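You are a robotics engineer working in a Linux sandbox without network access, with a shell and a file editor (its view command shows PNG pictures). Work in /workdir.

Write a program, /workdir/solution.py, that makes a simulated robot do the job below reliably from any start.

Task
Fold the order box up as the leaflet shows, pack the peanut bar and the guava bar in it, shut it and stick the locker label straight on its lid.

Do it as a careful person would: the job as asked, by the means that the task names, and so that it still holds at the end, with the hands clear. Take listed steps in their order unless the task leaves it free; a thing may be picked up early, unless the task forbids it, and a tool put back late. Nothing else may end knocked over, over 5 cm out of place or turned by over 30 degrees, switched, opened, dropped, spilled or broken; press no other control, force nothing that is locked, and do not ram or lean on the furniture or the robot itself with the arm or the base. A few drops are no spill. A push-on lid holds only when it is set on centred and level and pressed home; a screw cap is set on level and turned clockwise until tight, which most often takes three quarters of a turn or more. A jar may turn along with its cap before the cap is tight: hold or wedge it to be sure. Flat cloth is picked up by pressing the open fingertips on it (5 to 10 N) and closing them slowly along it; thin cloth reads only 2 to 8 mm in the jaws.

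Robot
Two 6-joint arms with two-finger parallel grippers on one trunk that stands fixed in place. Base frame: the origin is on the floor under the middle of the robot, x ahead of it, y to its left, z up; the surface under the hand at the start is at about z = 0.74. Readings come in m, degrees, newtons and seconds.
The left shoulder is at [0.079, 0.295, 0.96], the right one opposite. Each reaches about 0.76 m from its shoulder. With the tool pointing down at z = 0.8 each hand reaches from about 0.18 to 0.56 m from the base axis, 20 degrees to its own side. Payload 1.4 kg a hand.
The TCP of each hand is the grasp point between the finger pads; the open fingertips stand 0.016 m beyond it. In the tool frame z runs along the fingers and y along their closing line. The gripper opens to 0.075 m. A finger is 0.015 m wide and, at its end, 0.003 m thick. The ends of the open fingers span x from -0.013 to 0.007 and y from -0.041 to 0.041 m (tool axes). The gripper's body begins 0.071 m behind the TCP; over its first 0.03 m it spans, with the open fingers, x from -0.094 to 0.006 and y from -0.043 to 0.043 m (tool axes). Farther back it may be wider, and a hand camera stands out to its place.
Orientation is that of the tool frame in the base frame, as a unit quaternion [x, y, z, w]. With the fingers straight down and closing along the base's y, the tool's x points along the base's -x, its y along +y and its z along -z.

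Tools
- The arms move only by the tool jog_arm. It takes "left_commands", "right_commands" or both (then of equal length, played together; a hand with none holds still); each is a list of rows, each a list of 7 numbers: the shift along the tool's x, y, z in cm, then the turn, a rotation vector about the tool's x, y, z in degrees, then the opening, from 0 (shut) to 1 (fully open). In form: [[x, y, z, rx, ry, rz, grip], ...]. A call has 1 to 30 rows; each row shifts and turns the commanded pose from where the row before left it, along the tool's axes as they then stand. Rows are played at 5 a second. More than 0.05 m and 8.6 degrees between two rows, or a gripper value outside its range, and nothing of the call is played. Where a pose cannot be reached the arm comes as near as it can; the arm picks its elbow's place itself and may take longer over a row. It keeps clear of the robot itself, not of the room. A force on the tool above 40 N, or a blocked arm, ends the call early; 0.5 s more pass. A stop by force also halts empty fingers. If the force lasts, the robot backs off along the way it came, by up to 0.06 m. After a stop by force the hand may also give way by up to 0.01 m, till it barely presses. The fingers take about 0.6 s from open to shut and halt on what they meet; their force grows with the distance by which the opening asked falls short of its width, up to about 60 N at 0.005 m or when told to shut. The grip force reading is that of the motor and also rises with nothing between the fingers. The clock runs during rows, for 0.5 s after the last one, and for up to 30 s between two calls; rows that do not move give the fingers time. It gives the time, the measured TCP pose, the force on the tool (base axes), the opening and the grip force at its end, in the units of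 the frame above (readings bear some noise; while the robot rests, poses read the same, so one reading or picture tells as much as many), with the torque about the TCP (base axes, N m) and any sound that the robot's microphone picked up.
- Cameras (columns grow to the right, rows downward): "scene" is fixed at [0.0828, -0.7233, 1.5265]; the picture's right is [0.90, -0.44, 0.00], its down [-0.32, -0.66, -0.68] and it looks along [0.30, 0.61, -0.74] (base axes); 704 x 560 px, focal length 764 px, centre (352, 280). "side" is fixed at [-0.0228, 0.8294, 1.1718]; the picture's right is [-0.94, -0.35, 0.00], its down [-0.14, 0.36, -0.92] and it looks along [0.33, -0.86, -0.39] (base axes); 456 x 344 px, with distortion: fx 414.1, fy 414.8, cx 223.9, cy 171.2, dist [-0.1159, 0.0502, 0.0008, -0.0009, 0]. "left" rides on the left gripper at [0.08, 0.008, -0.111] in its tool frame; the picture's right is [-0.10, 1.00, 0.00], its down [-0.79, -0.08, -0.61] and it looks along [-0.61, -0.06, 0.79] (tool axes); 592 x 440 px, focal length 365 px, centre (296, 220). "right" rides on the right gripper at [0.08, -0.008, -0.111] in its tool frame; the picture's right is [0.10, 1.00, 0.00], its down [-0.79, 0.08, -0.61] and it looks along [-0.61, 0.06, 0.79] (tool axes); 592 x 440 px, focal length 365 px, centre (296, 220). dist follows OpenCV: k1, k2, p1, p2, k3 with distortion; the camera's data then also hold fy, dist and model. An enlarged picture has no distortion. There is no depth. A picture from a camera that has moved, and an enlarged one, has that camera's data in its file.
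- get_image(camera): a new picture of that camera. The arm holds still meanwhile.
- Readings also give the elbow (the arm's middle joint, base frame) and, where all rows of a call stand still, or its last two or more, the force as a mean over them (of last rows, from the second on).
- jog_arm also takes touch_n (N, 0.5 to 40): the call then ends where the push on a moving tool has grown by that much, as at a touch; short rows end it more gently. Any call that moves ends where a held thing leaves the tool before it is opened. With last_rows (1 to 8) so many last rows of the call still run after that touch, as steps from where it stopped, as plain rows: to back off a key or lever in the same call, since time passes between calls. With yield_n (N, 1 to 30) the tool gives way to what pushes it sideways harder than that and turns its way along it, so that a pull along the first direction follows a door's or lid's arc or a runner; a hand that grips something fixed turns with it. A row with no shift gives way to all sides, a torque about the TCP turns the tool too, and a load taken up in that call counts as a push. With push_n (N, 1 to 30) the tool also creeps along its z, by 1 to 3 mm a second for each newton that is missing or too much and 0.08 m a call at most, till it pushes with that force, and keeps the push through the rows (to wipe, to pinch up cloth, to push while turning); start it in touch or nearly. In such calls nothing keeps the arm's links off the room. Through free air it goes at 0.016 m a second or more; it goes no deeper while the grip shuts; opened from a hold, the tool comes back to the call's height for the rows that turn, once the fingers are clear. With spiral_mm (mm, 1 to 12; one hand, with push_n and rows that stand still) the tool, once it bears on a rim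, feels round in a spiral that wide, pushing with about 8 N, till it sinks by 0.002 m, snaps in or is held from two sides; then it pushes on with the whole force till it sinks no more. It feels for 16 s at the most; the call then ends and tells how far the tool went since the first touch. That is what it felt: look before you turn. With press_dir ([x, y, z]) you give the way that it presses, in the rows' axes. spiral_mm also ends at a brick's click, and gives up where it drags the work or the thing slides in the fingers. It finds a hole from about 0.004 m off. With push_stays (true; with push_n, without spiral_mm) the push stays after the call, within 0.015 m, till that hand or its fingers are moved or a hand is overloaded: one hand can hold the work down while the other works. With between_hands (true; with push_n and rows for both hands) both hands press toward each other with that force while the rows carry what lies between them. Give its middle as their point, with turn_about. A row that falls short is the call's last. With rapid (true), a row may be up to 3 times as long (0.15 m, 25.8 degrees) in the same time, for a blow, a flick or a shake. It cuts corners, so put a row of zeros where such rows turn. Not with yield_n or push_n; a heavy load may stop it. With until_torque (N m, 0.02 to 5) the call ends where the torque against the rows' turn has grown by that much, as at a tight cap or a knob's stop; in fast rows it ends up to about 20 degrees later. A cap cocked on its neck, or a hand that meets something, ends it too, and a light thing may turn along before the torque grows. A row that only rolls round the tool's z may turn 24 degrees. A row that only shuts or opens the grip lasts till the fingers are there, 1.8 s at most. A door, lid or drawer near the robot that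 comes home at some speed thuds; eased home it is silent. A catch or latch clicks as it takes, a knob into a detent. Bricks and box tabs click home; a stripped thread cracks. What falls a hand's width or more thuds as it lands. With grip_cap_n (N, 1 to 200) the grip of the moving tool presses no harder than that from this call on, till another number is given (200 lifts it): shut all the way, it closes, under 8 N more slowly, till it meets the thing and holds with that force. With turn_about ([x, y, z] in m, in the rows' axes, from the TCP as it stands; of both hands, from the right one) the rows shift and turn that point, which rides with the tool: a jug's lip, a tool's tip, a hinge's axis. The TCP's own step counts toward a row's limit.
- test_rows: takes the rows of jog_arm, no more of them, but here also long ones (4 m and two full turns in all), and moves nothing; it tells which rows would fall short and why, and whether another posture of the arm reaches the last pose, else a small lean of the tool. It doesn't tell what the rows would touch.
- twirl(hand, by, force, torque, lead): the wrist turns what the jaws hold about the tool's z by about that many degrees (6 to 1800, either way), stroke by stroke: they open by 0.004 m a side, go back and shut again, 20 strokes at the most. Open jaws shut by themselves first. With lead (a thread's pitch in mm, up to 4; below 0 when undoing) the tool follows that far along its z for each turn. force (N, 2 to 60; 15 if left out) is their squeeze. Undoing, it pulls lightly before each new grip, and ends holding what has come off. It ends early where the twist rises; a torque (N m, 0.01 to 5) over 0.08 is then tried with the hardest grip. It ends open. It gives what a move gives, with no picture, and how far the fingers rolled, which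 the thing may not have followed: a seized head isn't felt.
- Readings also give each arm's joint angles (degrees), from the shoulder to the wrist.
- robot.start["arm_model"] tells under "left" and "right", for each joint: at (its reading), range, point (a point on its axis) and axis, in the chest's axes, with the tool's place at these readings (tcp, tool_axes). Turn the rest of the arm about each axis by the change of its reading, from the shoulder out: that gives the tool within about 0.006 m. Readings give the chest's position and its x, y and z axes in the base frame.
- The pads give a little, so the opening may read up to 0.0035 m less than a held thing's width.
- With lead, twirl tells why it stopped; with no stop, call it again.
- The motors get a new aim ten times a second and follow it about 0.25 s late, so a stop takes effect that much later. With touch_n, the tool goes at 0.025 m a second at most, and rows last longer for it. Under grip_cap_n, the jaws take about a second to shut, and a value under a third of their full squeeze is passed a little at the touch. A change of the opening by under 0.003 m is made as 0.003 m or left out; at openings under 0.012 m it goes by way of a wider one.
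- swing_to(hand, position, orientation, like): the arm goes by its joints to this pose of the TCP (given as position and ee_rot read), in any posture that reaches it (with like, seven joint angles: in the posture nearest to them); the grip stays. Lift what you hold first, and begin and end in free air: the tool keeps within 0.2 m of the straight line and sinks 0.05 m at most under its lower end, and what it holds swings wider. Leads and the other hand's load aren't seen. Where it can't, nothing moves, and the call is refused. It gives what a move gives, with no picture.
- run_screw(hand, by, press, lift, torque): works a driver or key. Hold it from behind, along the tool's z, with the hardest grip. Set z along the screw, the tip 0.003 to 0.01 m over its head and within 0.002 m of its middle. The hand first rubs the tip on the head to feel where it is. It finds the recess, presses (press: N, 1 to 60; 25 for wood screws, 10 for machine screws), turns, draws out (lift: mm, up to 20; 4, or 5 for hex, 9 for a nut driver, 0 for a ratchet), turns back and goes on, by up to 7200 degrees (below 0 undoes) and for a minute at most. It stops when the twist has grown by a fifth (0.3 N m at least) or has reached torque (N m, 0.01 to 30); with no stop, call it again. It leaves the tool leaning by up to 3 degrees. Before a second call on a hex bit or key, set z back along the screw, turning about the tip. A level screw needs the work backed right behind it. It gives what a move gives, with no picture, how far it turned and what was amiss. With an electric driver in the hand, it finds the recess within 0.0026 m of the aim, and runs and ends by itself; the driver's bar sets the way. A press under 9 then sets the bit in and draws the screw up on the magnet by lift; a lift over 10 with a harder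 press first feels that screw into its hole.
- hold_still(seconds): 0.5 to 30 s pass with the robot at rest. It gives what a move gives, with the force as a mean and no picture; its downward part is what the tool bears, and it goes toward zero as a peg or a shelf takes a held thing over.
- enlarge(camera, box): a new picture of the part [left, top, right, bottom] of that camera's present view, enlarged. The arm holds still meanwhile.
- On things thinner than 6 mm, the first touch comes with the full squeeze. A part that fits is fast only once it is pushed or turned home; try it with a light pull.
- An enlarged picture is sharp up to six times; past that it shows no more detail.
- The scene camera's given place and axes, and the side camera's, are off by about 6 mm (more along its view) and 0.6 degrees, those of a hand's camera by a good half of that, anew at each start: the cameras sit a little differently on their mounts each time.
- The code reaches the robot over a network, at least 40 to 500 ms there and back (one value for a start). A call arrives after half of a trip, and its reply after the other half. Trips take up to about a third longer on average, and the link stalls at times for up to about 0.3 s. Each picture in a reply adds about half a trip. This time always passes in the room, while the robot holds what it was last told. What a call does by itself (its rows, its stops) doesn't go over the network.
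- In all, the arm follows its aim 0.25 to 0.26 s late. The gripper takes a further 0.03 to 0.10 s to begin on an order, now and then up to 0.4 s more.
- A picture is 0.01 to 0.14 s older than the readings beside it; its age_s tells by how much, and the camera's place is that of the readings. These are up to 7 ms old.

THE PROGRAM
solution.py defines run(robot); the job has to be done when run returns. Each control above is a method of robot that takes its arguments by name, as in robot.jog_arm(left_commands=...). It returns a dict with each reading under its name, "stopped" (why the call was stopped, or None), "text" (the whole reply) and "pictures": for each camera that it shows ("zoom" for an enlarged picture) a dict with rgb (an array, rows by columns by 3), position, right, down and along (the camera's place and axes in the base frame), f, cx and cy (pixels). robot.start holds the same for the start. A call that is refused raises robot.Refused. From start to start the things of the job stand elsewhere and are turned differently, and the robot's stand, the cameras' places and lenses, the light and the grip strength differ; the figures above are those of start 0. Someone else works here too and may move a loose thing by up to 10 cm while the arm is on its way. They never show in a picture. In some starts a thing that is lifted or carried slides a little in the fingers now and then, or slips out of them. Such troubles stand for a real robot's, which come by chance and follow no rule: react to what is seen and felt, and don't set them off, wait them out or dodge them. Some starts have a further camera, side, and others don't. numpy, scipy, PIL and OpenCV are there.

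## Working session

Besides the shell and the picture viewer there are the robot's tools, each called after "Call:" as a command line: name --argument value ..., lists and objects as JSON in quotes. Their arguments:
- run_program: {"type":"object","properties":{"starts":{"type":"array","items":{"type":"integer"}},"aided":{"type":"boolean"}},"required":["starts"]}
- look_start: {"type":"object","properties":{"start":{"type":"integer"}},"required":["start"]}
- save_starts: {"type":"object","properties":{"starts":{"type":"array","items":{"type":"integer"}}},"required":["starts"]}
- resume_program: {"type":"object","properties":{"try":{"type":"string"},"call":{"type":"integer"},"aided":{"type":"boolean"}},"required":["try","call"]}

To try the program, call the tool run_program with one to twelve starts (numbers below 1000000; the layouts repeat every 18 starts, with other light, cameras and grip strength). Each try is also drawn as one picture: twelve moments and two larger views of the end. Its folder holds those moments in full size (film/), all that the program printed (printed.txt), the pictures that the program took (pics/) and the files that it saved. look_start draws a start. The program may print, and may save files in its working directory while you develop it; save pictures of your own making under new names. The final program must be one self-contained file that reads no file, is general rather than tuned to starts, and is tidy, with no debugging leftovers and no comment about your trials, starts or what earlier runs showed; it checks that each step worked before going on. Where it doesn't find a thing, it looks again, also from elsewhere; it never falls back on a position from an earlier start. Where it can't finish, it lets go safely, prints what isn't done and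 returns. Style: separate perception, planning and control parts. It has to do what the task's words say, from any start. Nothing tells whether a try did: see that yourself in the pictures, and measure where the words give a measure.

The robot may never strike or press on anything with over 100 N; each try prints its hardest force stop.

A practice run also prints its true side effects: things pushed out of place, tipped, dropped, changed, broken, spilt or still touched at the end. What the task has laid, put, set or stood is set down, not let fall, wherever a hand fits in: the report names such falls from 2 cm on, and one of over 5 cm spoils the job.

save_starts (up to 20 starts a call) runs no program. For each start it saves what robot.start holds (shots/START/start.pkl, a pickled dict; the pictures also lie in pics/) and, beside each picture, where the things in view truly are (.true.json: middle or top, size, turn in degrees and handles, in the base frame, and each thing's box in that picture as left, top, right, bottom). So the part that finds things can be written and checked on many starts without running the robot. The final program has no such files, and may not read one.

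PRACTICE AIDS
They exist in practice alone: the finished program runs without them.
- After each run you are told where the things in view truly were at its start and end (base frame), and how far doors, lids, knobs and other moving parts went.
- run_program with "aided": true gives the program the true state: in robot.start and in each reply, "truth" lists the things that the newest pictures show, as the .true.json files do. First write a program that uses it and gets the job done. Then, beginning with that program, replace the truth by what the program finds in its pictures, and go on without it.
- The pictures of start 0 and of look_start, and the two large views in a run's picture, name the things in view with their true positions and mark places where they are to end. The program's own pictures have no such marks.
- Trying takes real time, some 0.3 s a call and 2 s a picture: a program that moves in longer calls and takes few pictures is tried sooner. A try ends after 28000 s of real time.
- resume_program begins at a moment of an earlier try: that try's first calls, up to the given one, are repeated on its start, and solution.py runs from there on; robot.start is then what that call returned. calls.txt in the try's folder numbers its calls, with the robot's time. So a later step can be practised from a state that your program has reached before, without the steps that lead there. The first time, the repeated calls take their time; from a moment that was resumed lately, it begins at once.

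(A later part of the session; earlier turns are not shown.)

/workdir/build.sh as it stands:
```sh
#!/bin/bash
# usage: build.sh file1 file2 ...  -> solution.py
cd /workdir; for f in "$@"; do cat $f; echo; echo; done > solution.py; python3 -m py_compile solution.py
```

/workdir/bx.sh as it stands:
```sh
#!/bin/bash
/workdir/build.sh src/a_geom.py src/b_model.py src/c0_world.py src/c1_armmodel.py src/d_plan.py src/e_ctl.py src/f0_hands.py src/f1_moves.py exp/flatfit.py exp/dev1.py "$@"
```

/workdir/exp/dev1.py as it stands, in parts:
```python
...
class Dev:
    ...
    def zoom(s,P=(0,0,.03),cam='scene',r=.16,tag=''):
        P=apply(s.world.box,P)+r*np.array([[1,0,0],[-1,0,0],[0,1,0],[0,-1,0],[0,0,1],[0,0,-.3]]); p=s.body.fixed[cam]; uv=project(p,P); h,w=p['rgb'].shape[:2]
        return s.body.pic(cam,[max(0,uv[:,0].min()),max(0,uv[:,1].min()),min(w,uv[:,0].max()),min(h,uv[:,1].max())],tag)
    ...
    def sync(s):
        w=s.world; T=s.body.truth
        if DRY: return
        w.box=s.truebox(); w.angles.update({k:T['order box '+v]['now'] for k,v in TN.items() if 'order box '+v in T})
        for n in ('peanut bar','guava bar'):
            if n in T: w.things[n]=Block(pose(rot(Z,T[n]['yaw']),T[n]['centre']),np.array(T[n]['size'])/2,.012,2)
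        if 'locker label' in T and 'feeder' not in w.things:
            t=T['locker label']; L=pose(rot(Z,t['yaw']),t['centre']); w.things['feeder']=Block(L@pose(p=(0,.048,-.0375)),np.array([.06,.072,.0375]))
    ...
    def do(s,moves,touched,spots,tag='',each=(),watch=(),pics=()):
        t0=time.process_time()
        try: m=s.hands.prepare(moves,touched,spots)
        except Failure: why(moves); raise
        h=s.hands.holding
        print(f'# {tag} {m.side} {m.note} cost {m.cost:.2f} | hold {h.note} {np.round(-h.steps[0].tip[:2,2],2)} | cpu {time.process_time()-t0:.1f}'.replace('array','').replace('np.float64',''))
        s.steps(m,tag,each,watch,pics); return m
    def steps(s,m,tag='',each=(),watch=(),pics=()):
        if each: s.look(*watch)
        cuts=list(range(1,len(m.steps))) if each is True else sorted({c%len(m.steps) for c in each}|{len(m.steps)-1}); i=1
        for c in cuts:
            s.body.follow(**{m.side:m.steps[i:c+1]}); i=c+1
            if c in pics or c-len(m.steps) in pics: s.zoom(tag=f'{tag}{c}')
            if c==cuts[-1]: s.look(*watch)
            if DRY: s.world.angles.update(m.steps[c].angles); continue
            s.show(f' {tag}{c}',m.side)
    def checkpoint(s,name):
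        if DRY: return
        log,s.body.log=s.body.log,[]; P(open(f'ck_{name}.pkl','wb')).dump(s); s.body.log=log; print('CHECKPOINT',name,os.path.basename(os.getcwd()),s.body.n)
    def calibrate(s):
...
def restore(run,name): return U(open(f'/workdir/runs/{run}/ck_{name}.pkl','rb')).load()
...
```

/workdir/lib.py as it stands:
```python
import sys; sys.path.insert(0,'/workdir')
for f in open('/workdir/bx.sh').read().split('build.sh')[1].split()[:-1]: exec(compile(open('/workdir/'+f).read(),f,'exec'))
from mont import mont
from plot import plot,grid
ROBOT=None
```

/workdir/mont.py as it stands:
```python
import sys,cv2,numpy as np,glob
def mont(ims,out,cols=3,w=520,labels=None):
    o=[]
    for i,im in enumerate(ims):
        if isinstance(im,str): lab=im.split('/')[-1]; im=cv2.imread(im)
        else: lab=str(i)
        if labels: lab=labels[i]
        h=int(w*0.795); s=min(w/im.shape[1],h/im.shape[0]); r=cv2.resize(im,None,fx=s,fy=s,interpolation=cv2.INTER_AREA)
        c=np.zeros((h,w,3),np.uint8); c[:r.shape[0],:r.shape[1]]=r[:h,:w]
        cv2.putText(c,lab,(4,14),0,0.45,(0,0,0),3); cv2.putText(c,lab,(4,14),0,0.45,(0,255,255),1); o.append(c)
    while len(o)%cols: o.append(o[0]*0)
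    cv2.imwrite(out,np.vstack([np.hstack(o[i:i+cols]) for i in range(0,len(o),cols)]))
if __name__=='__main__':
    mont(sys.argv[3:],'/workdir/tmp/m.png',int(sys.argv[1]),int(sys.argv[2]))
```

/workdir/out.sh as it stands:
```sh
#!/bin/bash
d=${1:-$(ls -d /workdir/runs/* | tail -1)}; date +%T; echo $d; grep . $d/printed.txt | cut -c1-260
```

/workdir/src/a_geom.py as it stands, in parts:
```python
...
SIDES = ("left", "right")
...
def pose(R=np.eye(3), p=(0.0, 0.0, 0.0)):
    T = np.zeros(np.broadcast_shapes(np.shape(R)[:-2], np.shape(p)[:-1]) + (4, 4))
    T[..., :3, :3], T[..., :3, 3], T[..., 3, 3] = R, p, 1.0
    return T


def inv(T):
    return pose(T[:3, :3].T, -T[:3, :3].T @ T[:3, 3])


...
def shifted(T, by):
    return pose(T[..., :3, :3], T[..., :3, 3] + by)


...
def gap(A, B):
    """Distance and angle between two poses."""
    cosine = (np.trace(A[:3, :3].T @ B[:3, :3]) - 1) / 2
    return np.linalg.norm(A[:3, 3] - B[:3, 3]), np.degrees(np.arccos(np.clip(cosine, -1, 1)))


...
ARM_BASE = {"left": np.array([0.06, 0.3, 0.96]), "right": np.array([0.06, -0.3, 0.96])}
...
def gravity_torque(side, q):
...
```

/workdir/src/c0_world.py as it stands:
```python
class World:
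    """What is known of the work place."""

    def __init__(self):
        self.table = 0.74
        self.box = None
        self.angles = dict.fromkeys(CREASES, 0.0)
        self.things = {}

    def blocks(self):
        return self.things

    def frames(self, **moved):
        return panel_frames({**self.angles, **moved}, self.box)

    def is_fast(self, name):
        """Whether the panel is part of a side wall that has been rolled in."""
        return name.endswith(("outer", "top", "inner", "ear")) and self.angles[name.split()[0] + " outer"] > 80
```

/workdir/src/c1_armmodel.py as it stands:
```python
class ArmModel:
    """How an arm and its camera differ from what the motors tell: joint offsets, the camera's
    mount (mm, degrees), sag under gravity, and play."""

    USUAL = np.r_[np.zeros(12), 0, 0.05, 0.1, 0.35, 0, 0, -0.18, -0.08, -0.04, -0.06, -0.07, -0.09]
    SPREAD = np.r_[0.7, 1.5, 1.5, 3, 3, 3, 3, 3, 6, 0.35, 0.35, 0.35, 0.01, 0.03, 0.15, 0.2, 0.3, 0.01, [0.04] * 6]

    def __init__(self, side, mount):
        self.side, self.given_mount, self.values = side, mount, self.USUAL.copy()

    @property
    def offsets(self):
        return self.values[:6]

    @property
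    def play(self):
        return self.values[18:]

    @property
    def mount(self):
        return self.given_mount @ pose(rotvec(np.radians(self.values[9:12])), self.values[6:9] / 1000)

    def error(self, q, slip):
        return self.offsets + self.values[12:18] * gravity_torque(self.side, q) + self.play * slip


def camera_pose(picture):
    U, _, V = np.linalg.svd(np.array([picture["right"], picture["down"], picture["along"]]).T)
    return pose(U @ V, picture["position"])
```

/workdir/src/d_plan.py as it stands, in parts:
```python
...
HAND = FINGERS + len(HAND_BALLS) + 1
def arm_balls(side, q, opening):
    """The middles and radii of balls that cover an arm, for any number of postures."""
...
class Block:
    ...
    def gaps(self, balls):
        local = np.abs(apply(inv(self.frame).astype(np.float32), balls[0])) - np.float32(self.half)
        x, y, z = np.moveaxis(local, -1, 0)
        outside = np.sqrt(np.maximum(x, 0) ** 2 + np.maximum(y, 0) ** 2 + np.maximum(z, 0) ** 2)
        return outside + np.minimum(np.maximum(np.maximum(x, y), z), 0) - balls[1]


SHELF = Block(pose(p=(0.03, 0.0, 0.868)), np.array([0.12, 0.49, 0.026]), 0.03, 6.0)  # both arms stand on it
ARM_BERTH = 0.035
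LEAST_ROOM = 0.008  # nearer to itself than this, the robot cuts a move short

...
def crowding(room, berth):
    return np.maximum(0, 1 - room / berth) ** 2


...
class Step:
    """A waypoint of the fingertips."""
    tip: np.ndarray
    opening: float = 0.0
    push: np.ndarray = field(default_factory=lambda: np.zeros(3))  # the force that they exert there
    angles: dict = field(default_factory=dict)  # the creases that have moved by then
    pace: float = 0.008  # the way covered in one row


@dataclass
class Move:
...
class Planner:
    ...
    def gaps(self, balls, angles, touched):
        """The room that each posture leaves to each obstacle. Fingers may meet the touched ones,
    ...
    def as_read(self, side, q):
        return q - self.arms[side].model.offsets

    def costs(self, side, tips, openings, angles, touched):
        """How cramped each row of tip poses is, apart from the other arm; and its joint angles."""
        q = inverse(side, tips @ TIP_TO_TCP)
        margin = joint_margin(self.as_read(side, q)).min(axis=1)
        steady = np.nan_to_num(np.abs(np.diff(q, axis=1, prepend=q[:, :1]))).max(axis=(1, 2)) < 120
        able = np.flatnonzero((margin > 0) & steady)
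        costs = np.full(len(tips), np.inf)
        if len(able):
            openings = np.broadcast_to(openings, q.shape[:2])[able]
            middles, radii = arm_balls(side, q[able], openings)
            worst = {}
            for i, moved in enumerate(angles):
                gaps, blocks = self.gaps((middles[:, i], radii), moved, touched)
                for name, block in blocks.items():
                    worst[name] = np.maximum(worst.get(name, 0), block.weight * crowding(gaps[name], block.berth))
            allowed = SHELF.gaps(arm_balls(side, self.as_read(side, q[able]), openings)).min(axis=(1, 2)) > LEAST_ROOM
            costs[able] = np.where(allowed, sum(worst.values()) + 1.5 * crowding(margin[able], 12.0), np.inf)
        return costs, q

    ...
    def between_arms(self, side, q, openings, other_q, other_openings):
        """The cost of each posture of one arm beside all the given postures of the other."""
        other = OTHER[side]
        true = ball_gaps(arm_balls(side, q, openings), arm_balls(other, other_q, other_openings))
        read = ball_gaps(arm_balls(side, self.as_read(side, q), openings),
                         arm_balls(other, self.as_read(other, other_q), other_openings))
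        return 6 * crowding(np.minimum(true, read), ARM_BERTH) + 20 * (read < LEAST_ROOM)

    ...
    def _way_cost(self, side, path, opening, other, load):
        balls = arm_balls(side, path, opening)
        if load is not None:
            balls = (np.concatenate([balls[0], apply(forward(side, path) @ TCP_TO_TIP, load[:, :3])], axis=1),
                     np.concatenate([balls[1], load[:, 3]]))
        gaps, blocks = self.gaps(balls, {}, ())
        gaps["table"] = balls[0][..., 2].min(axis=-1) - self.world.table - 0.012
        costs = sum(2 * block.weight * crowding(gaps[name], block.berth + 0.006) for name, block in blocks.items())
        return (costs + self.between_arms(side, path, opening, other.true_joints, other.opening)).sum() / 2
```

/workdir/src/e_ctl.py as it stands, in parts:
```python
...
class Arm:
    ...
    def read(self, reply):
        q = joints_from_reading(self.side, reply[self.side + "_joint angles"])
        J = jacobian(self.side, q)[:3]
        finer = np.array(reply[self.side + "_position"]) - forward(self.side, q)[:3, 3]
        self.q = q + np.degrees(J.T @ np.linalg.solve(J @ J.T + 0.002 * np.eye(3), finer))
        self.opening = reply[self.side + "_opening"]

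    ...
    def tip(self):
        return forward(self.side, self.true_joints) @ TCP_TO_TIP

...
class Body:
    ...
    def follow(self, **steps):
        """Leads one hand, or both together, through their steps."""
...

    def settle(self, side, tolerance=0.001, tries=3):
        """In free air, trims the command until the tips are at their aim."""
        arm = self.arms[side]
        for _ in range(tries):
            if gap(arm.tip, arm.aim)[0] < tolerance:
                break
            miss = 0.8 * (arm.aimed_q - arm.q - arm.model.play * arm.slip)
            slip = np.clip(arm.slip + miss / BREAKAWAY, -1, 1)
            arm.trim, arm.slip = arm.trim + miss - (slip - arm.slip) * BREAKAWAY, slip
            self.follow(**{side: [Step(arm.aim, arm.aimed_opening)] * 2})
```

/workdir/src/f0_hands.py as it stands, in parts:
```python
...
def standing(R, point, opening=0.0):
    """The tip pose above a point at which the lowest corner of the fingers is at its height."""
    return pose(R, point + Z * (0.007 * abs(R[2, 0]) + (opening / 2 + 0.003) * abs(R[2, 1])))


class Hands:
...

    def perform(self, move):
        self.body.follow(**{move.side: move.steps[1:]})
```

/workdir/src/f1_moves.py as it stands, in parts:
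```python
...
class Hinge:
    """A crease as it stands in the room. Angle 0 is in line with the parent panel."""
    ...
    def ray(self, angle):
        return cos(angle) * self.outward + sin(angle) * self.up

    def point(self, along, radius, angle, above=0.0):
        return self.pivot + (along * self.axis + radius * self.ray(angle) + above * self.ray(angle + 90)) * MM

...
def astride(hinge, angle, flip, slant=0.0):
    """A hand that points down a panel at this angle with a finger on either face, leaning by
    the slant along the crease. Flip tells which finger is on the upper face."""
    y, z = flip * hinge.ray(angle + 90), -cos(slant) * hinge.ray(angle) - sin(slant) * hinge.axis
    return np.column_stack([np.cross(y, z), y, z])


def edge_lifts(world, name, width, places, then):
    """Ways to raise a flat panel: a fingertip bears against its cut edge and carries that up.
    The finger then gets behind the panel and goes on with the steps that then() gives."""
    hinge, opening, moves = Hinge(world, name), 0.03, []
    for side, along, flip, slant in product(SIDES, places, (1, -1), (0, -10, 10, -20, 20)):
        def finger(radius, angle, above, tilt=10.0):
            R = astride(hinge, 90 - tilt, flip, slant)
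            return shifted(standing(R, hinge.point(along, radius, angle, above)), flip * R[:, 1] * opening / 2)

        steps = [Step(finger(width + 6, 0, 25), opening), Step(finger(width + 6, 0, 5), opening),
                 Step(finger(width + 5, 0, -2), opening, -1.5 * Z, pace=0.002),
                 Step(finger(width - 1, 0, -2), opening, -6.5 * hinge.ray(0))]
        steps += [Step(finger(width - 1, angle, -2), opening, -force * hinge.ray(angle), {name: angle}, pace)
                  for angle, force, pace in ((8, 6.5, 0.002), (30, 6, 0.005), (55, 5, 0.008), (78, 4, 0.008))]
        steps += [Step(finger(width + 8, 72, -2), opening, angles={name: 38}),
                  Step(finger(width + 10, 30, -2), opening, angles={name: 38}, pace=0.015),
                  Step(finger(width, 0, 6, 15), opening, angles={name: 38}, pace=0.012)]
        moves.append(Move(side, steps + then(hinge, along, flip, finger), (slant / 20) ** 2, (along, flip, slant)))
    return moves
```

```bash
cd /workdir && python3 - <<'E'
s=open('src/d_plan.py').read()
s=s.replace('''    pace: float = 0.008  # the way covered in one row
''','''    pace: float = 0.008  # the way covered in one row
    exact: bool = False  # whether the arm is trimmed onto this step before it goes on
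''')
s=s.replace('''ARM_BERTH = 0.035
''','''SHOULDERS = {side: Block(pose(p=ARM_BASE[side] + [0.01, 0, -0.01]), np.array([0.05, 0.05, 0.06]), 0.03, 6.0)
             for side in SIDES}
ARM_BERTH = 0.035
''')
s=s.replace('''            allowed = SHELF.gaps(arm_balls(side, self.as_read(side, q[able]), openings)).min(axis=(1, 2)) > LEAST_ROOM
            costs[able] = np.where(allowed, sum(worst.values()) + 1.5 * crowding(margin[able], 12.0), np.inf)
''','''            own = self.own_room(side, q[able], openings).min(axis=1)
            total = sum(worst.values()) + 1.5 * crowding(margin[able], 12.0) + 6 * crowding(own, 0.025)
            costs[able] = np.where(own > LEAST_ROOM, total, np.inf)
''')
s=s.replace('''    def costs(self, side, tips''','''    def own_room(self, side, q, openings):
        """The room between each posture and the robot's stand, as the robot itself reckons it."""
        balls = arm_balls(side, self.as_read(side, q), openings)
        return np.minimum(SHELF.gaps(balls).min(axis=-1), SHOULDERS[side].gaps(balls)[..., :HAND].min(axis=-1))

    def costs(self, side, tips''')
s=s.replace('''        return (costs + self.between_arms(side, path''','''        costs += 10 * crowding(self.own_room(side, path, opening), 0.03)
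        return (costs + self.between_arms(side, path''')
open('src/d_plan.py','w').write(s)
s=open('exp/dev1.py').read()
s=s.replace("s.body.follow(**{m.side:m.steps[i:c+1]}); i=c+1","s.hands.lead(m.side,m.steps[i:c+1]); i=c+1")
open('exp/dev1.py','w').write(s)
s=open('src/f0_hands.py').read()
s=s.replace('''    def perform(self, move):
        self.body.follow(**{move.side: move.steps[1:]})
''','''    def lead(self, side, steps):
        first = 0
        for last, step in enumerate(steps):
            if step.exact or last == len(steps) - 1:
                self.body.follow(**{side: steps[first:last + 1]})
                first = last + 1
            if step.exact:
                self.body.settle(side)

    def perform(self, move):
        self.lead(move.side, move.steps[1:])
''')
open('src/f0_hands.py','w').write(s)
s=open('src/f1_moves.py').read()
s=s.replace("Step(finger(width + 6, 0, 5), opening),","Step(finger(width + 6, 0, 5), opening, exact=True),")
open('src/f1_moves.py','w').write(s)
E
cat > exp/e12.py <<'E'
def main(robot):
    global D
    d=D=Dev(robot); w=d.world; n='left wing'
    d.calibrate(); d.zoom(r=.3); d.sync(); d.checkpoint('cal')
    def up(h,along,flip,finger):
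        return [Step(finger(38,a,-1.5,15),.03,angles={n:a}) for a in (20,60,100,140,100,60)]+[Step(finger(75,65,-1.5,15),.03,angles={n:70})]
    d.do(edge_lifts(w,n,49.5,(183,),up),[n],[(u,v,1.5) for u in(130,160,190) for v in(-70,-35,0,35)],'wing',each=(1,2,3,7,10,14),watch=['back','lid',n])
    d.checkpoint('wing')
    h=Hinge(w,n); ms=[]
    for slant in (0,-10,-20):
        R=astride(h,80,-1,slant); T=pose(R,h.point(175,22,80))
        S=[Step(shifted(T,.05*Z),.05),Step(T,.05,exact=True)]+[Step(T,o,angles={n:80}) for o in (.003,0,0)]; G=inv(w.frames(**{n:80})[n])@T
        for b,l in ((20,0),(45,0),(70,-20),(85,-35),(100,-50),(115,-65),(130,-80),(145,-95),(160,-110),(130,-80),(90,-45)):
            A={n:80,'back':b,'lid':l}; S.append(Step(w.frames(**A)[n]@G,0,angles=A,pace=.01))
        S+=[Step(S[-1].tip,.05,angles=A),Step(S[-1].tip@pose(p=(0,0,-.04)),.05,angles=A)]; ms.append(Move('left',S,abs(slant)/10,slant))
    d.do(ms,[n],[(u,v,1.5) for u in(-20,10) for v in(-185,-125,-70)],'back',each=(1,4,6,7,8,9,10,11,12,13,14,15),watch=['back','lid',n],pics=(6,13,-1))
    d.checkpoint('back')
E
./bx.sh exp/e12.py
```

```text
(no output)
```

Call:
run_program --starts '[4]' --aided true

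```text
start 4: the program ran to its end; ended at 137 s after 77 calls; force stops 0; side effects: ob box right inner is still touched; picture: runs/019_start4/film.png
truly, at the start (base frame, m): order box middle [0.365, 0.065, 0.741], turned -96.0 degrees; peanut bar middle [0.58, 0.353, 0.748], turned 123.0 degrees; order box inside top [0.369, 0.064, 0.743], turned -96.0 degrees; guava bar middle [0.319, 0.309, 0.748], turned 105.0 degrees; locker label middle [0.524, -0.265, 0.815], turned -123.0 degrees; order box right front ear middle [0.269, -0.04, 0.741], turned to -0.0 degrees (shut 90.0, open 0.0); order box right outer wall middle [0.352, -0.057, 0.741], turned to -0.0 degrees (shut 90.0, open 0.0); order box right wall top middle [0.348, -0.089, 0.741], turned to 0.0 degrees (shut 90.0, open 0.0); order box right inner wall middle [0.345, -0.121, 0.741], turned to 0.0 degrees (shut 90.0, open 0.0); order box front wall middle [0.281, 0.074, 0.741], turned to 0.0 degrees (shut 90.0, open 0.0); order box left front ear middle [0.294, 0.188, 0.741], turned to -0.0 degrees (shut 90.0, open 0.0); order box left inner wall middle [0.386, 0.25, 0.741], turned to 0.0 degrees (shut 90.0, open 0.0); order box left wall top middle [0.382, 0.219, 0.741], turned to 0.0 degrees (shut 90.0, open 0.0); order box left outer wall middle [0.379, 0.186, 0.741], turned to -0.0 degrees (shut 90.0, open 0.0); order box right back ear middle [0.436, -0.059, 0.741], turned to 0.0 degrees (shut 90.0, open 0.0); order box back wall middle [0.45, 0.055, 0.741], turned to -0.0 degrees (shut 90.0, open 0.0)
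truly, at the end (base frame, m): order box middle [0.365, 0.065, 0.742], turned -96.0 degrees; peanut bar middle [0.58, 0.353, 0.748], turned 123.0 degrees; order box inside top [0.369, 0.065, 0.743], turned -96.0 degrees; guava bar middle [0.319, 0.309, 0.748], turned 105.0 degrees; locker label middle [0.524, -0.265, 0.815], turned -123.0 degrees; order box right inner wall middle [0.346, -0.12, 0.741], turned to 0.1 degrees (shut 90.0, open 0.0); order box right wall top middle [0.349, -0.089, 0.741], turned to -0.1 degrees (shut 90.0, open 0.0); order box right outer wall middle [0.352, -0.057, 0.742], turned to -0.1 degrees (shut 90.0, open 0.0); order box right back ear middle [0.437, -0.058, 0.742], turned to 1.2 degrees (shut 90.0, open 0.0); order box right front ear middle [0.269, -0.04, 0.742], turned to 1.4 degrees (shut 90.0, open 0.0); order box left outer wall middle [0.378, 0.187, 0.742], turned to -0.0 degrees (shut 90.0, open 0.0); order box left back ear middle [0.461, 0.171, 0.742], turned to 0.0 degrees (shut 90.0, open 0.0); order box left wall top middle [0.381, 0.219, 0.742], turned to 0.0 degrees (shut 90.0, open 0.0); order box left inner wall middle [0.384, 0.251, 0.742], turned to 0.0 degrees (shut 90.0, open 0.0); order box back wall middle [0.45, 0.056, 0.742], turned to -0.0 degrees (shut 90.0, open 0.0); order box left front ear middle [0.293, 0.188, 0.742], turned to 0.0 degrees (shut 90.0, open 0.0)
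truly, parts that move: order box right front ear turns from 90 (shut) to 0 (open) degrees: -0 at the start, -0 to 1.4 on the way, 1.4 at the end; order box right outer wall turns from 90 (shut) to 0 (open) degrees: -0 at the start, -0.1 to 3.6 on the way, -0.1 at the end; order box right wall top turns from 90 (shut) to 0 (open) degrees: 0 at the start, -0.1 to 0.4 on the way, -0.1 at the end; order box right inner wall turns from 90 (shut) to 0 (open) degrees: 0 at the start, 0 to 0.2 on the way, 0.1 at the end; order box front wall turns from 90 (shut) to 0 (open) degrees: 0 at the start, 0 to 0 on the way, 0 at the end; order box left front ear turns from 90 (shut) to 0 (open) degrees: -0 at the start, -0 to -0 on the way, 0 at the end; order box left inner wall turns from 90 (shut) to 0 (open) degrees: 0 at the start, 0 to 0.1 on the way, 0 at the end; order box left wall top turns from 90 (shut) to 0 (open) degrees: 0 at the start, 0 to 0.2 on the way, 0 at the end
```

```bash
cd /workdir && ./out.sh
```

```text
05:57:51
/workdir/runs/019_start4
cal 16 [-0.1  0.3 -0.6  1.3  1.2  1.8  0.8  0.4 -0.2  0.2  0.   0.1] [ 0.9 -3.4  1.1 -5.3  0.2  2.2  0.3 -3.1 -1.  -0.  -0.4  0.7] box [0.3 0.2 0.3 0. ] rms 2.87
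CHECKPOINT cal 019_start4 37
# wing left (183, -1, -10) cost 0.42 | hold (190, -70, 1.5) [-0.   -0.34] | cpu 0.4
44 83s wing1 box 365,65,-6.1 | l 182,123,10 e-2,1,1 w[ 0.2 -0. -0.2] o31.3
45 84s wing2 box 365,65,-6.1 | l 181,123,4 e-2,2,2 w[ 0.2 -0.1 -2.1] o31.3
46 86s wing3 box 365,65,-6.1 | l 180,113,5 e-3,-1,3 w[-0. -6.4 -0.9] o31.7
47 90s wing7 box 365,64,-6.2 TILT4 lw=14 rbe=4 rw=4 ro=4 | l 180,112,30 e0,32,-22 w[-1.4 -4.4 1.1] o31.5
48 92s wing10 box 365,65,-6.1 rw=2 | l 179,118,7 e-4,2,-5 w[0.3 0.2 1.2] o31.1
49 96s wing14 box 365,65,-6.1 lw=8 rbe=1 rw=2 | l 186,44,32 e4,4,0 w[-0.5 -1. 0.1] o31.3
50 99s wing17 box 365,65,-6.1 lw=8 rbe=1 rw=2 | l 185,100,76 e1,-0,3 w[ 0.1 0. -0.6] o31.3
CHECKPOINT wing 019_start4 50
# back left -10 cost 1.01 | hold (10, -185, 1.5) [-0. -0.] | cpu 0.5
58 114s back1 box 365,65,-6.1 lw=8 rfe=1 rbe=1 rw=1? | l 171,86,17 e-4,1,-4 w[0.4 0.1 0.4] o49.7
59 116s back4 box 365,65,-6.1 lw=8 rfe=1 rbe=1 rw=1? | l 167,86,13 e-8,2,-9 w[0.7 0.3 1.4]
61 119s back6 box 365,65,-6.1 lw=7 rfe=1 rbe=1 rw=1? | l 120,86,92 e-5,1,-7 w[ 1.5 -0.5 0.3]
62 122s back7 box 365,65,-6.1 lw=7 rfe=1 rbe=1 rw=1? | l 100,85,114 e2,-1,-1 w[-1.9 0.6 1.9]
63 123s back8 box 365,65,-6.1 lw=7 rfe=1 rbe=1 rw=1? | l 84,86,117 e-0,0,-1 w[-0.3 -0.1 0.3]
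64 124s back9 box 365,65,-6.1 lw=7 rfe=1 rbe=1 rw=1? | l 70,85,116 e1,-0,-2 w[-2.3 0.8 2.2]
65 125s back10 box 365,65,-6.1 lw=7? rfe=1 rbe=1 rw=1? | l 55,86,111 e0,1,-2 w[-2.5 0.9 2.4]
66 126s back11 box 365,65,-6.1 lw=7? rfe=1 rbe=1 rw=1? | l 41,86,103 e-1,0,-2 w[-0.9 0.2 1.1]
67 127s back12 box 365,65,-6.1 lw=7? rfe=1 rbe=1 rw=1? | l 30,86,90 e-2,1,-4 w[-1.6 0.5 1.8]
69 128s back13 box 365,65,-6.1 lw=7? rfe=1 rbe=1 rw=1? | l 23,86,78 e-2,1,-3 w[-0.8 0.2 1.6]
70 130s back14 box 365,65,-6.1 lw=7? rfe=1 rbe=1 rw=1? | l 44,83,107 e2,-3,3 w[-0.6 0.3 -0. ]
71 132s back15 box 365,65,-6.1 lw=7 rfe=1 rbe=1 rw=1? | l 86,84,118 e2,-2,2 w[-0.7 0.4 0.1]
77 135s back17 box 365,65,-6.1 lw=7? rfe=1 rbe=1 rw=1 | l 53,92,138 e1,-0,-1 w[-2. 0.7 1.6] o49.9
CHECKPOINT back 019_start4 77
```

```bash
cd /workdir && ls runs/019_start4/film; python3 - <<'E'
import cv2,glob
from mont import mont
f=sorted(glob.glob('runs/019_start4/film/*'))
print(cv2.imread(f[0]).shape)
mont([f[7],f[8]],'tmp/m.png',2,700)
E
```

```text
00_0s.png
01_12s.png
02_25s.png
03_38s.png
04_52s.png
05_65s.png
06_78s.png
07_90s.png
08_102s.png
09_114s.png
10_129s.png
11_137s.png
(400, 640, 3)
```

View /workdir/tmp/m.png

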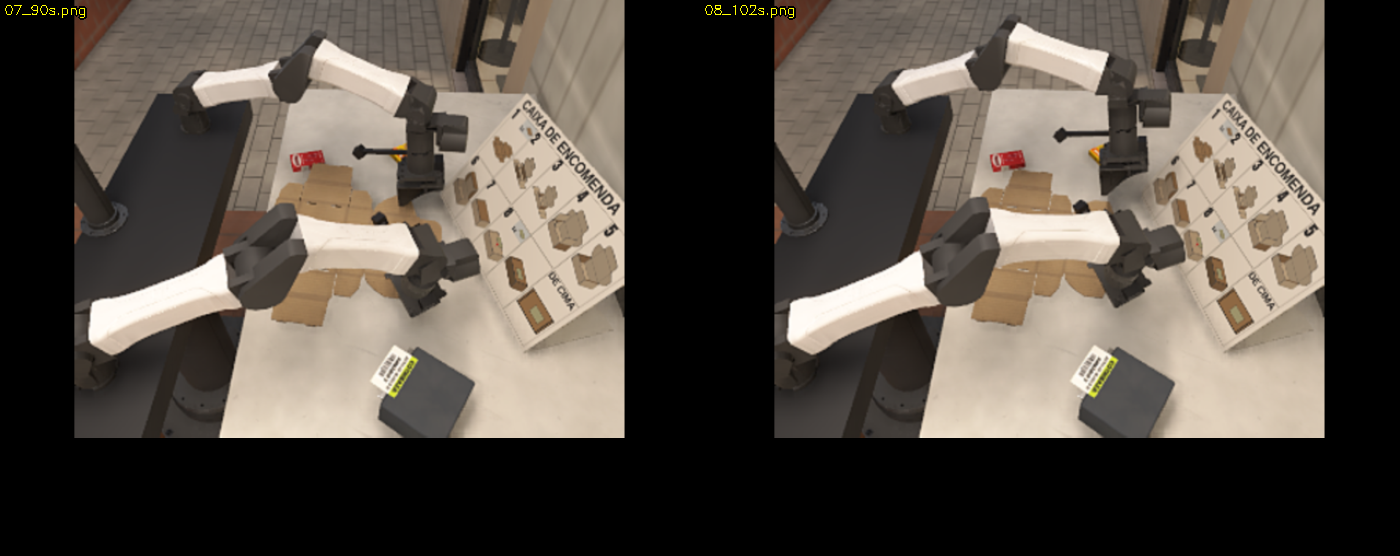

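```bash
cd /workdir && cat > exp/e12.py <<'E'
def main(robot):
    global D
    d=D=restore('019_start4','cal'); w=d.world; n='left wing'
    def up(h,along,flip,finger):
        return [Step(finger(38,a,-1.5,15),.03,angles={n:a}) for a in (20,60,80,100,120,140,120,100,80,60)]+[Step(finger(75,65,-1.5,15),.03,angles={n:70})]
    d.do(edge_lifts(w,n,49.5,(183,),up),[n],[(u,v,1.5) for u in(130,160,190) for v in(-20,0,35)],'wing',each=True,watch=['lid',n])
    d.checkpoint('wing')
    h=Hinge(w,n); ms=[]
    for slant in (0,-10,-20):
        R=astride(h,80,-1,slant); T=pose(R,h.point(175,22,80))
        S=[Step(shifted(T,.05*Z),.05),Step(T,.05,exact=True)]+[Step(T,o,angles={n:80}) for o in (.003,0,0)]; G=inv(w.frames(**{n:80})[n])@T
        for b,l in ((20,0),(45,0),(70,-20),(85,-35),(100,-50),(115,-65),(130,-80),(145,-95),(160,-110),(130,-80),(90,-45)):
            A={n:80,'back':b,'lid':l}; S.append(Step(w.frames(**A)[n]@G,0,angles=A,pace=.01))
        S+=[Step(S[-1].tip,.05,angles=A),Step(S[-1].tip@pose(p=(0,0,-.04)),.05,angles=A)]; ms.append(Move('left',S,abs(slant)/10,slant))
    d.do(ms,[n],[(u,v,1.5) for u in(-20,10) for v in(-125,-70)],'back',each=(1,4,6,7,8,9,10,11,12,13,14,15),watch=['back','lid',n],pics=(6,13,-1))
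    d.checkpoint('back')
E
./bx.sh exp/e12.py
```

```text
(no output)
```

Call:
resume_program --try "019_start4" --call 37 --aided true

```text
start 4: the program ran to its end; ended at 152 s after 54 calls; force stops 0; side effects: ob box right side is still touched; picture: runs/020_start4/film.png
truly, at the start (base frame, m): order box middle [0.365, 0.065, 0.741], turned -96.0 degrees; peanut bar middle [0.58, 0.353, 0.748], turned 123.0 degrees; order box inside top [0.369, 0.064, 0.743], turned -96.0 degrees; guava bar middle [0.319, 0.309, 0.748], turned 105.0 degrees; locker label middle [0.524, -0.265, 0.815], turned -123.0 degrees; order box right front ear middle [0.269, -0.04, 0.741], turned to -0.0 degrees (shut 90.0, open 0.0); order box right outer wall middle [0.352, -0.057, 0.741], turned to -0.0 degrees (shut 90.0, open 0.0); order box right wall top middle [0.348, -0.089, 0.741], turned to 0.0 degrees (shut 90.0, open 0.0); order box right inner wall middle [0.345, -0.121, 0.741], turned to 0.0 degrees (shut 90.0, open 0.0); order box front wall middle [0.281, 0.074, 0.741], turned to 0.0 degrees (shut 90.0, open 0.0); order box left front ear middle [0.294, 0.188, 0.741], turned to -0.0 degrees (shut 90.0, open 0.0); order box left inner wall middle [0.386, 0.25, 0.741], turned to 0.0 degrees (shut 90.0, open 0.0); order box left wall top middle [0.382, 0.219, 0.741], turned to 0.0 degrees (shut 90.0, open 0.0); order box left outer wall middle [0.379, 0.186, 0.741], turned to -0.0 degrees (shut 90.0, open 0.0); order box right back ear middle [0.436, -0.059, 0.741], turned to 0.0 degrees (shut 90.0, open 0.0); order box back wall middle [0.45, 0.055, 0.741], turned to -0.0 degrees (shut 90.0, open 0.0)
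truly, at the end (base frame, m): order box middle [0.366, 0.065, 0.742], turned -96.0 degrees; peanut bar middle [0.58, 0.353, 0.748], turned 123.0 degrees; order box inside top [0.37, 0.064, 0.743], turned -96.0 degrees; guava bar middle [0.319, 0.309, 0.748], turned 105.0 degrees; locker label middle [0.524, -0.265, 0.815], turned -123.0 degrees; order box right outer wall middle [0.352, -0.057, 0.741], turned to -0.0 degrees (shut 90.0, open 0.0); order box right wall top middle [0.349, -0.089, 0.741], turned to 0.3 degrees (shut 90.0, open 0.0); order box right front ear middle [0.269, -0.04, 0.742], turned to 0.0 degrees (shut 90.0, open 0.0); order box right inner wall middle [0.345, -0.121, 0.742], turned to -0.0 degrees (shut 90.0, open 0.0); order box right back ear middle [0.437, -0.058, 0.742], turned to 0.0 degrees (shut 90.0, open 0.0); order box front wall middle [0.281, 0.074, 0.742], turned to 0.0 degrees (shut 90.0, open 0.0); order box left outer wall middle [0.379, 0.187, 0.742], turned to -0.0 degrees (shut 90.0, open 0.0); order box left back ear middle [0.462, 0.17, 0.742], turned to 0.0 degrees (shut 90.0, open 0.0); order box left wall top middle [0.382, 0.219, 0.742], turned to -0.0 degrees (shut 90.0, open 0.0); order box back wall middle [0.451, 0.056, 0.742], turned to -0.0 degrees (shut 90.0, open 0.0); order box left inner wall middle [0.386, 0.25, 0.742], turned to -0.0 degrees (shut 90.0, open 0.0)
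truly, parts that move: order box right front ear turns from 90 (shut) to 0 (open) degrees: -0 at the start, -0 to -0 on the way, 0 at the end; order box right outer wall turns from 90 (shut) to 0 (open) degrees: -0 at the start, -0 to -0 on the way, -0 at the end; order box right wall top turns from 90 (shut) to 0 (open) degrees: 0 at the start, 0 to 0.3 on the way, 0.3 at the end; order box right inner wall turns from 90 (shut) to 0 (open) degrees: 0 at the start, 0 to 0 on the way, -0 at the end; order box front wall turns from 90 (shut) to 0 (open) degrees: 0 at the start, 0 to 0 on the way, 0 at the end; order box left front ear turns from 90 (shut) to 0 (open) degrees: -0 at the start, -0 to -0 on the way, -0 at the end; order box left inner wall turns from 90 (shut) to 0 (open) degrees: 0 at the start, 0 to 0 on the way, -0 at the end; order box left wall top turns from 90 (shut) to 0 (open) degrees: 0 at the start, 0 to 0 on the way, -0 at the end
```

```bash
cd /workdir && ./out.sh
```

```text
06:00:58
/workdir/runs/020_start4
# wing left (183, -1, -10) cost 0.42 | hold (190, -20, 1.5) [-0.24 -0.24] | cpu 0.5
44 83s wing1 box 365,65,-6.1 | l 188,121,15 e4,-2,6 w[ 0.1 -0.2 -1.4] o31.3
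45 85s wing2 box 365,65,-6.1 | l 184,122,4 e1,1,2 w[ 0.6 -0.3 -2.3] o31.1
46 87s wing3 box 365,65,-6.1 | l 183,113,4 e-0,-2,2 w[-0.4 -6.7 -0.6] o31.7
47 88s wing4 box 365,65,-6.1 lw=2 | l 183,113,6 e-0,-2,-3 w[-0.4 -6.3 -0.2] o31.7
48 90s wing5 box 365,65,-6.1 lw=14 | l 183,112,16 e-0,2,-10 w[-1.1 -5.1 -0.1] o31.7
49 91s wing6 box 365,65,-6.1 lw=4 | l 179,81,36 e-6,-14,-7 w[ 0. -1.3 -1.7] o31.3
50 93s wing7 box 365,65,-6.1 lw=4 | l 174,78,32 e-9,0,-20 w[0.3 0.1 1. ] o31.3
51 94s wing8 box 365,65,-6.1 lw=4 | l 189,87,66 e6,0,8 w[ 0.1 -0.6 -1.9] o31.3
52 96s wing9 box 365,65,-6.1 lw=4 | l 181,121,29 e-2,2,-3 w[0.4 0.2 0.5] o31.3
53 97s wing10 box 365,65,-6.1 lw=4 | l 180,119,8 e-2,2,-3 w[ 0.4 -0.3 0.7] o31.3
54 98s wing11 box 365,65,-6.1 lw=6 | l 187,107,24 e4,3,6 w[ 1. -1.8 -2.1] o31.3
55 100s wing12 box 365,65,-6.1 lw=6 | l 186,90,41 e3,2,3 w[ 0.2 -0.9 -0.8] o31.3
56 101s wing13 box 365,65,-6.1 lw=6 | l 188,76,46 e5,0,3 w[ 0.3 -0.7 -0.9] o31.3
57 102s wing14 box 365,65,-6.1 lw=6 | l 183,63,44 e-0,1,0 w[ 0.2 -0.3 -0.1] o31.3
58 104s wing15 box 365,65,-6.1 lw=6 | l 187,49,40 e4,-1,0 w[ 0.3 -0.1 -0.1] o31.3
59 105s wing16 box 365,65,-6.1 lw=6 | l 186,39,30 e3,-0,-1 w[ 0.7 -0.3 -0. ] o31.3
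60 106s wing17 box 365,65,-6.1 lw=6 | l 183,52,41 e0,3,2 w[ 0.8 -0.9 -0.9] o31.3
61 107s wing18 box 365,65,-6.1 lw=6 | l 180,63,45 e-3,1,2 w[ 1. -0.6 -0.9] o31.3
62 109s wing19 box 365,65,-6.1 lw=6 | l 185,77,44 e3,1,1 w[ 0.2 0.1 -0.4] o31.3
63 110s wing20 box 365,65,-6.1 lw=6 | l 184,89,38 e2,1,0 w[ 0.2 0.1 -0.2] o31.3
64 112s wing21 box 365,65,-6.1 lw=6 | l 188,100,78 e5,-0,4 w[ 0. -0.2 -1. ] o31.3
CHECKPOINT wing 020_start4 64
# back left -10 cost 1.01 | hold (-20, -125, 1.5) [-0. -0.] | cpu 0.5
72 130s back1 box 366,65,-6.3 lw=6 | l 174,85,22 e-0,-1,0 w[ 0.1 -0. -0.4] o49.9
73 132s back4 box 366,65,-6.3 lw=6 | l 177,85,28 e3,-2,6 w[ 0.6 -0.7 -2.2]
75 135s back6 box 366,65,-6.3 lw=6 | l 123,84,99 e-1,-2,-1 w[ 0. -0.1 0.7]
76 137s back7 box 366,65,-6.3 lw=6 | l 96,85,113 e-2,-1,-1 w[-0.2 -0.1 0.7]
77 138s back8 box 366,65,-6.3 lw=6 | l 80,86,115 e-3,0,-3 w[-1.1 0.4 1.2]
78 139s back9 box 366,65,-6.3 lw=6? | l 67,84,116 e-1,-1,-1 w[-2. 0.7 1.9]
79 140s back10 box 366,65,-6.3 lw=6? | l 52,85,111 e-2,-0,-2 w[-1.6 0.6 1.9]
80 142s back11 box 366,65,-6.3 lw=6? | l 38,85,102 e-3,-0,-3 w[-1.4 0.4 1.9]
81 143s back12 box 366,65,-6.4 lw=6? | l 27,86,91 e-4,0,-3 w[-0.9 0.2 1.3]
83 144s back13 box 366,65,-6.4 lw=6? | l 20,85,78 e-4,0,-2 w[-0.3 -0.1 1. ]
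84 146s back14 box 366,65,-6.3 lw=6? | l 42,82,108 e0,-4,3 w[-1.3 0.8 0.9]
85 148s back15 box 366,65,-6.3 lw=6 | l 84,83,119 e0,-3,3 w[-0.2 0.1 -0.4]
91 150s back17 box 366,65,-6.3 lw=6? | l 51,91,139 e-0,-1,1 w[-0.1 -0.1 0. ] o49.9
CHECKPOINT back 020_start4 91
```

```bash
cd /workdir && cat > tmp/r1.py <<'E'
exec(open('/workdir/lib.py').read())
L=pickle.load(open(sys.argv[1]+'/log.pkl','rb'))
for n,k,aq,q,sl,qc,fn in L['res']:
    if k==sys.argv[2]: print(n,fn[:6],np.round(q).astype(int),'sl',np.round(sl[1:4],1),'lag',np.round((qc-q)[1:4],2),'err',np.round((q-aq),1),'g',np.round(gravity_torque(k,q)[1:4],1))
E
python3 tmp/r1.py runs/020_start4 left | sed 's/  */ /g' | head -32
```

```text
1 travel [16 6 16 68 0 15] sl [ 1. 1. -1.] lag [ 0.71 0.79 -0.99] err [-0.2 0.4 -0. 0.2 -0. -0.6] g [6.1 5.3 0.2]
3 travel [-17 33 -16 79 -8 4] sl [ 1. -1. 1.] lag [ 1.33 -1.26 1.24] err [-0.3 0.2 -0.2 -0.1 -0.2 -0.2] g [ 9.8 5.1 -0. ]
5 travel [-27 25 16 48 0 63] sl [-1. 1. -1.] lag [-1.78 1.01 -1.28] err [-0.3 0.1 -0.3 0.5 0.1 -0.7] g [8.5 4.9 0.2]
7 travel [-18 12 53 -2 -17 68] sl [-1. 1. -1.] lag [-1.23 0.57 -1.75] err [-0.1 -0.1 0.1 0.7 0.1 -0.3] g [6. 4.3 0.9]
9 travel [-20 53 -13 68 -7 31] sl [ 1. -1. 1.] lag [ 1.63 -1.38 1.49] err [-0.2 0. 0.1 -0.3 0.1 0.3] g [11.2 4.4 -0.3]
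11 travel [-23 15 41 10 9 -20] sl [-1. 1. -1.] lag [-1.56 0.95 -1.54] err [-0.3 0.1 -0.2 0.6 0.1 0.2] g [7. 4.8 0.8]
13 travel [ -1 36 20 32 -35 -11] sl [ 1. -1. -0.8] lag [ 1.15 -1.19 -0.47] err [-0.1 0.3 -0.1 -0.1 0.5 -0.2] g [9.2 4.2 0.2]
15 travel [ -3 38 5 61 -21 -60] sl [ 1. -1. 1.] lag [ 1.23 -1.12 1.12] err [-0.3 0.2 -0.2 0.1 -0.2 0.5] g [ 9.7 4.4 -0.2]
17 travel [ -8 21 40 17 -8 -89] sl [-1. 1. -1.] lag [-1.53 0.94 -1.96] err [-0.4 0. -0.3 1.1 0.2 0.1] g [7.2 4.1 0.5]
19 travel [16 5 16 68 0 15] sl [-1. -1. 1.] lag [-1.03 -1.3 1.1 ] err [-0. -0.3 -0.1 0.1 0.2 -0.9] g [6.1 5.3 0.2]
40 travel [-11 66 -43 55 -10 -9] sl [ 1. -1. -1.] lag [ 1.37 -0.97 -0.82] err [-0.4 0.6 -0.5 -0. -0.1 -0. ] g [13.4 5.6 0.5]
41 lead [-11 68 -40 52 -10 -9] sl [ 1. 1. -1.] lag [ 1.52 0.24 -1.2 ] err [-0.4 0.4 0.6 0.3 -0.3 -0.1] g [13.3 5.5 0.5]
42 settle [-11 67 -42 52 -10 -9] sl [-0.6 -1. -1. ] lag [-1.67 -0.72 -0.95] err [-0.1 0. -0.9 -0.2 -0. -0.1] g [13.4 5.6 0.5]
43 settle [-11 67 -40 52 -10 -9] sl [-1. 1. -0.1] lag [-2.33 0.38 -0.33] err [-0.1 -0.3 0.7 0.1 0.1 -0. ] g [13.3 5.5 0.5]
44 settle [-11 67 -42 52 -10 -9] sl [-0.1 -1. -0.6] lag [-0.12 -1.03 -0.51] err [ 0.1 -0.5 -0.4 -0.2 0.1 -0. ] g [13.4 5.6 0.5]
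51 lead [-15 66 -52 62 -9 -12] sl [-1. -1. 1.] lag [-2.13 -0.35 0.9 ] err [ 0.3 -0.5 -1.1 -0. 0.3 -0.1] g [13.4 5.7 0.6]
52 lead [-11 66 -43 56 -10 -9] sl [-0.5 1. -1. ] lag [-1.76 0.72 -1.32] err [ 0.5 0.3 0.2 0.2 -0.1 -0.3] g [13.3 5.6 0.5]
53 lead [-10 67 -40 51 -15 -8] sl [ 1. 1. -1.] lag [ 1.51 0.69 -1.39] err [ 0.3 0.4 0.2 0.2 0.6 -0. ] g [13.3 5.5 0.5]
54 lead [-12 67 -43 53 -14 -10] sl [-0.4 -1. 1. ] lag [-1.32 0.69 -0.71] err [-0.2 0.2 -2.2 1.6 1.1 0.1] g [13.4 5.6 0.5]
55 lead [-13 66 -45 56 -14 -11] sl [-1. -1. 1.] lag [-2.44 -0.7 0.6 ] err [-0.2 -0.2 -0.8 0.3 0.7 0.1] g [13.4 5.7 0.5]
56 lead [-15 67 -47 57 -14 -13] sl [ 0.9 -1. 1. ] lag [1.22 0.03 0.48] err [-0.2 0.4 -1.5 0.4 0.5 -0. ] g [13.5 5.7 0.5]
57 lead [-16 67 -47 57 -14 -14] sl [ 1. -1. 1.] lag [ 1.9 -1.54 0.8 ] err [-0.2 0. 0. 0.1 0.2 0.1] g [13.5 5.7 0.5]
58 lead [-17 69 -50 57 -14 -16] sl [ 1. -1. -0.2] lag [ 0.98 0.29 -0.7 ] err [-0.2 1. -1.8 0.3 0. -0.1] g [13.6 5.7 0.6]
59 lead [-18 71 -52 57 -13 -16] sl [ 1. -1. -1.] lag [ 0.45 1.07 -2.16] err [-0.2 1.5 -2.6 1. -0. 0.3] g [13.7 5.7 0.6]
60 lead [-17 68 -49 58 -13 -16] sl [-1. 1. 1.] lag [-2.82 1.91 -0.33] err [ 0.4 0.2 -1. 1.2 0.4 -0.1] g [13.5 5.7 0.5]
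61 lead [-16 67 -47 58 -14 -15] sl [-1. 1. 1.] lag [-2.45 1.15 -0.32] err [ 0.3 -0.2 -0.3 1.2 0.1 -0.3] g [13.4 5.6 0.5]
62 lead [-14 66 -46 56 -15 -13] sl [-1. 1. -1.] lag [-2.73 1.4 -1.14] err [ 0.5 0.1 -0.5 -0. -0.3 -0.1] g [13.4 5.7 0.5]
63 lead [-13 66 -44 55 -15 -12] sl [-1. 1. -1.] lag [-2.62 1.05 -1.05] err [ 0.5 -0. -0.2 -0.1 -0.3 -0. ] g [13.4 5.6 0.5]
64 lead [-11 64 -50 62 -15 -10] sl [-1. -1. 1.] lag [-2.47 -0.49 1.06] err [ 0.3 -0.1 -1. -0.2 -0. -0. ] g [13.3 5.7 0.5]
68 travel [-16 62 -46 61 -10 -13] sl [-1. 1. -1.] lag [-2.32 0.88 -1.08] err [-0.7 -0.3 -0. 0.2 -0.7 0. ] g [13.1 5.6 0.5]
69 lead [-16 65 -40 52 -9 -13] sl [ 1. 1. -1.] lag [ 1.3 1.44 -1.4 ] err [-0.7 0.6 -0.6 0.5 0.3 -0.3] g [13.3 5.6 0.5]
70 settle [-15 65 -39 52 -9 -13] sl [-1. 1. -1.] lag [-2.61 1.16 -1.21] err [ 0.6 -0.1 0.2 -0.1 0.2 -0.2] g [13.2 5.6 0.5]
```

```bash
cd /workdir && python3 - <<'E'
s=open('src/f1_moves.py').read()
i=s.index('def edge_lifts')
s=s[:i]+'''def edge_lifts(world, name, width, places, then):
    """Ways to raise a flat panel. A fingertip bears against its cut edge and carries that up till
    the crease gives; it then slips into the gap under the panel and stands it up. The move goes
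    on with the steps that then() gives."""
    hinge, opening, moves = Hinge(world, name), 0.03, []
    for side, along, flip, slant in product(SIDES, places, (1, -1), (0, -10, 10, -20, 20)):
        def finger(radius, angle, above, tilt=10.0):
            R = astride(hinge, 90 - tilt, flip, slant)
            return shifted(standing(R, hinge.point(along, radius, angle, above)), flip * R[:, 1] * opening / 2)

        def bite(*lifts):
            steps = [Step(finger(width + 7, 0, -2), opening, -4 * Z, pace=0.003),
                     Step(finger(width, 0, -2), opening, -1.5 * Z - 2 * hinge.ray(0), pace=0.003),
                     Step(finger(width - 1, 0, -2), opening, -lifts[0][2] * hinge.ray(0))]
            return steps + [Step(finger(width - depth, angle, -2), opening,
                                 lift * hinge.ray(angle + 90) - force * hinge.ray(angle), {name: angle}, 0.005)
                            for angle, depth, force, lift in lifts]

        steps = [Step(finger(width + 8, 0, 25), opening), Step(finger(width + 8, 0, 8), opening, exact=True)]
        steps += bite((8, 1, 7, 1), (28, 1, 7, 1))
        steps += [Step(finger(width + 9, 22, -2), opening), Step(finger(width + 8, 0, 5), opening)]
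        steps += bite((10, 1, 5, 1), (35, 2, 4, 1), (60, 6, 2, 1), (80, 12, 0, 1))
        moves.append(Move(side, steps + then(hinge, along, flip, finger), (slant / 20) ** 2, (along, flip, slant)))
    return moves
'''
open('src/f1_moves.py','w').write(s)
s=open('src/e_ctl.py').read()
s=s.replace("tolerance=0.001, tries=3","tolerance=0.002, tries=2").replace("if gap(arm.tip, arm.aim)[0] < tolerance:","if np.linalg.norm((arm.tip - arm.aim)[:3, 3] * [1, 1, 0.4]) < tolerance:").replace("miss = 0.8 *","miss = 0.6 *")
s=s.replace('''            self.follow(**{side: [Step(arm.aim, arm.aimed_opening)] * 2})
''','''            self.follow(**{side: [Step(arm.aim, arm.aimed_opening)] * 2})
        arm.trim = np.zeros(6)
''')
open('src/e_ctl.py','w').write(s)
E
sed -i 's/for a in (20,60,80,100,120,140,120,100,80,60)/for a in (100,120,140,120,100,80,60)/; s/each=True/each=(1,2,4,6,8,11,12,13,14,15,16,17,18,19,20,21)/' exp/e12.py; ./bx.sh exp/e12.py
```

```text
(no output)
```

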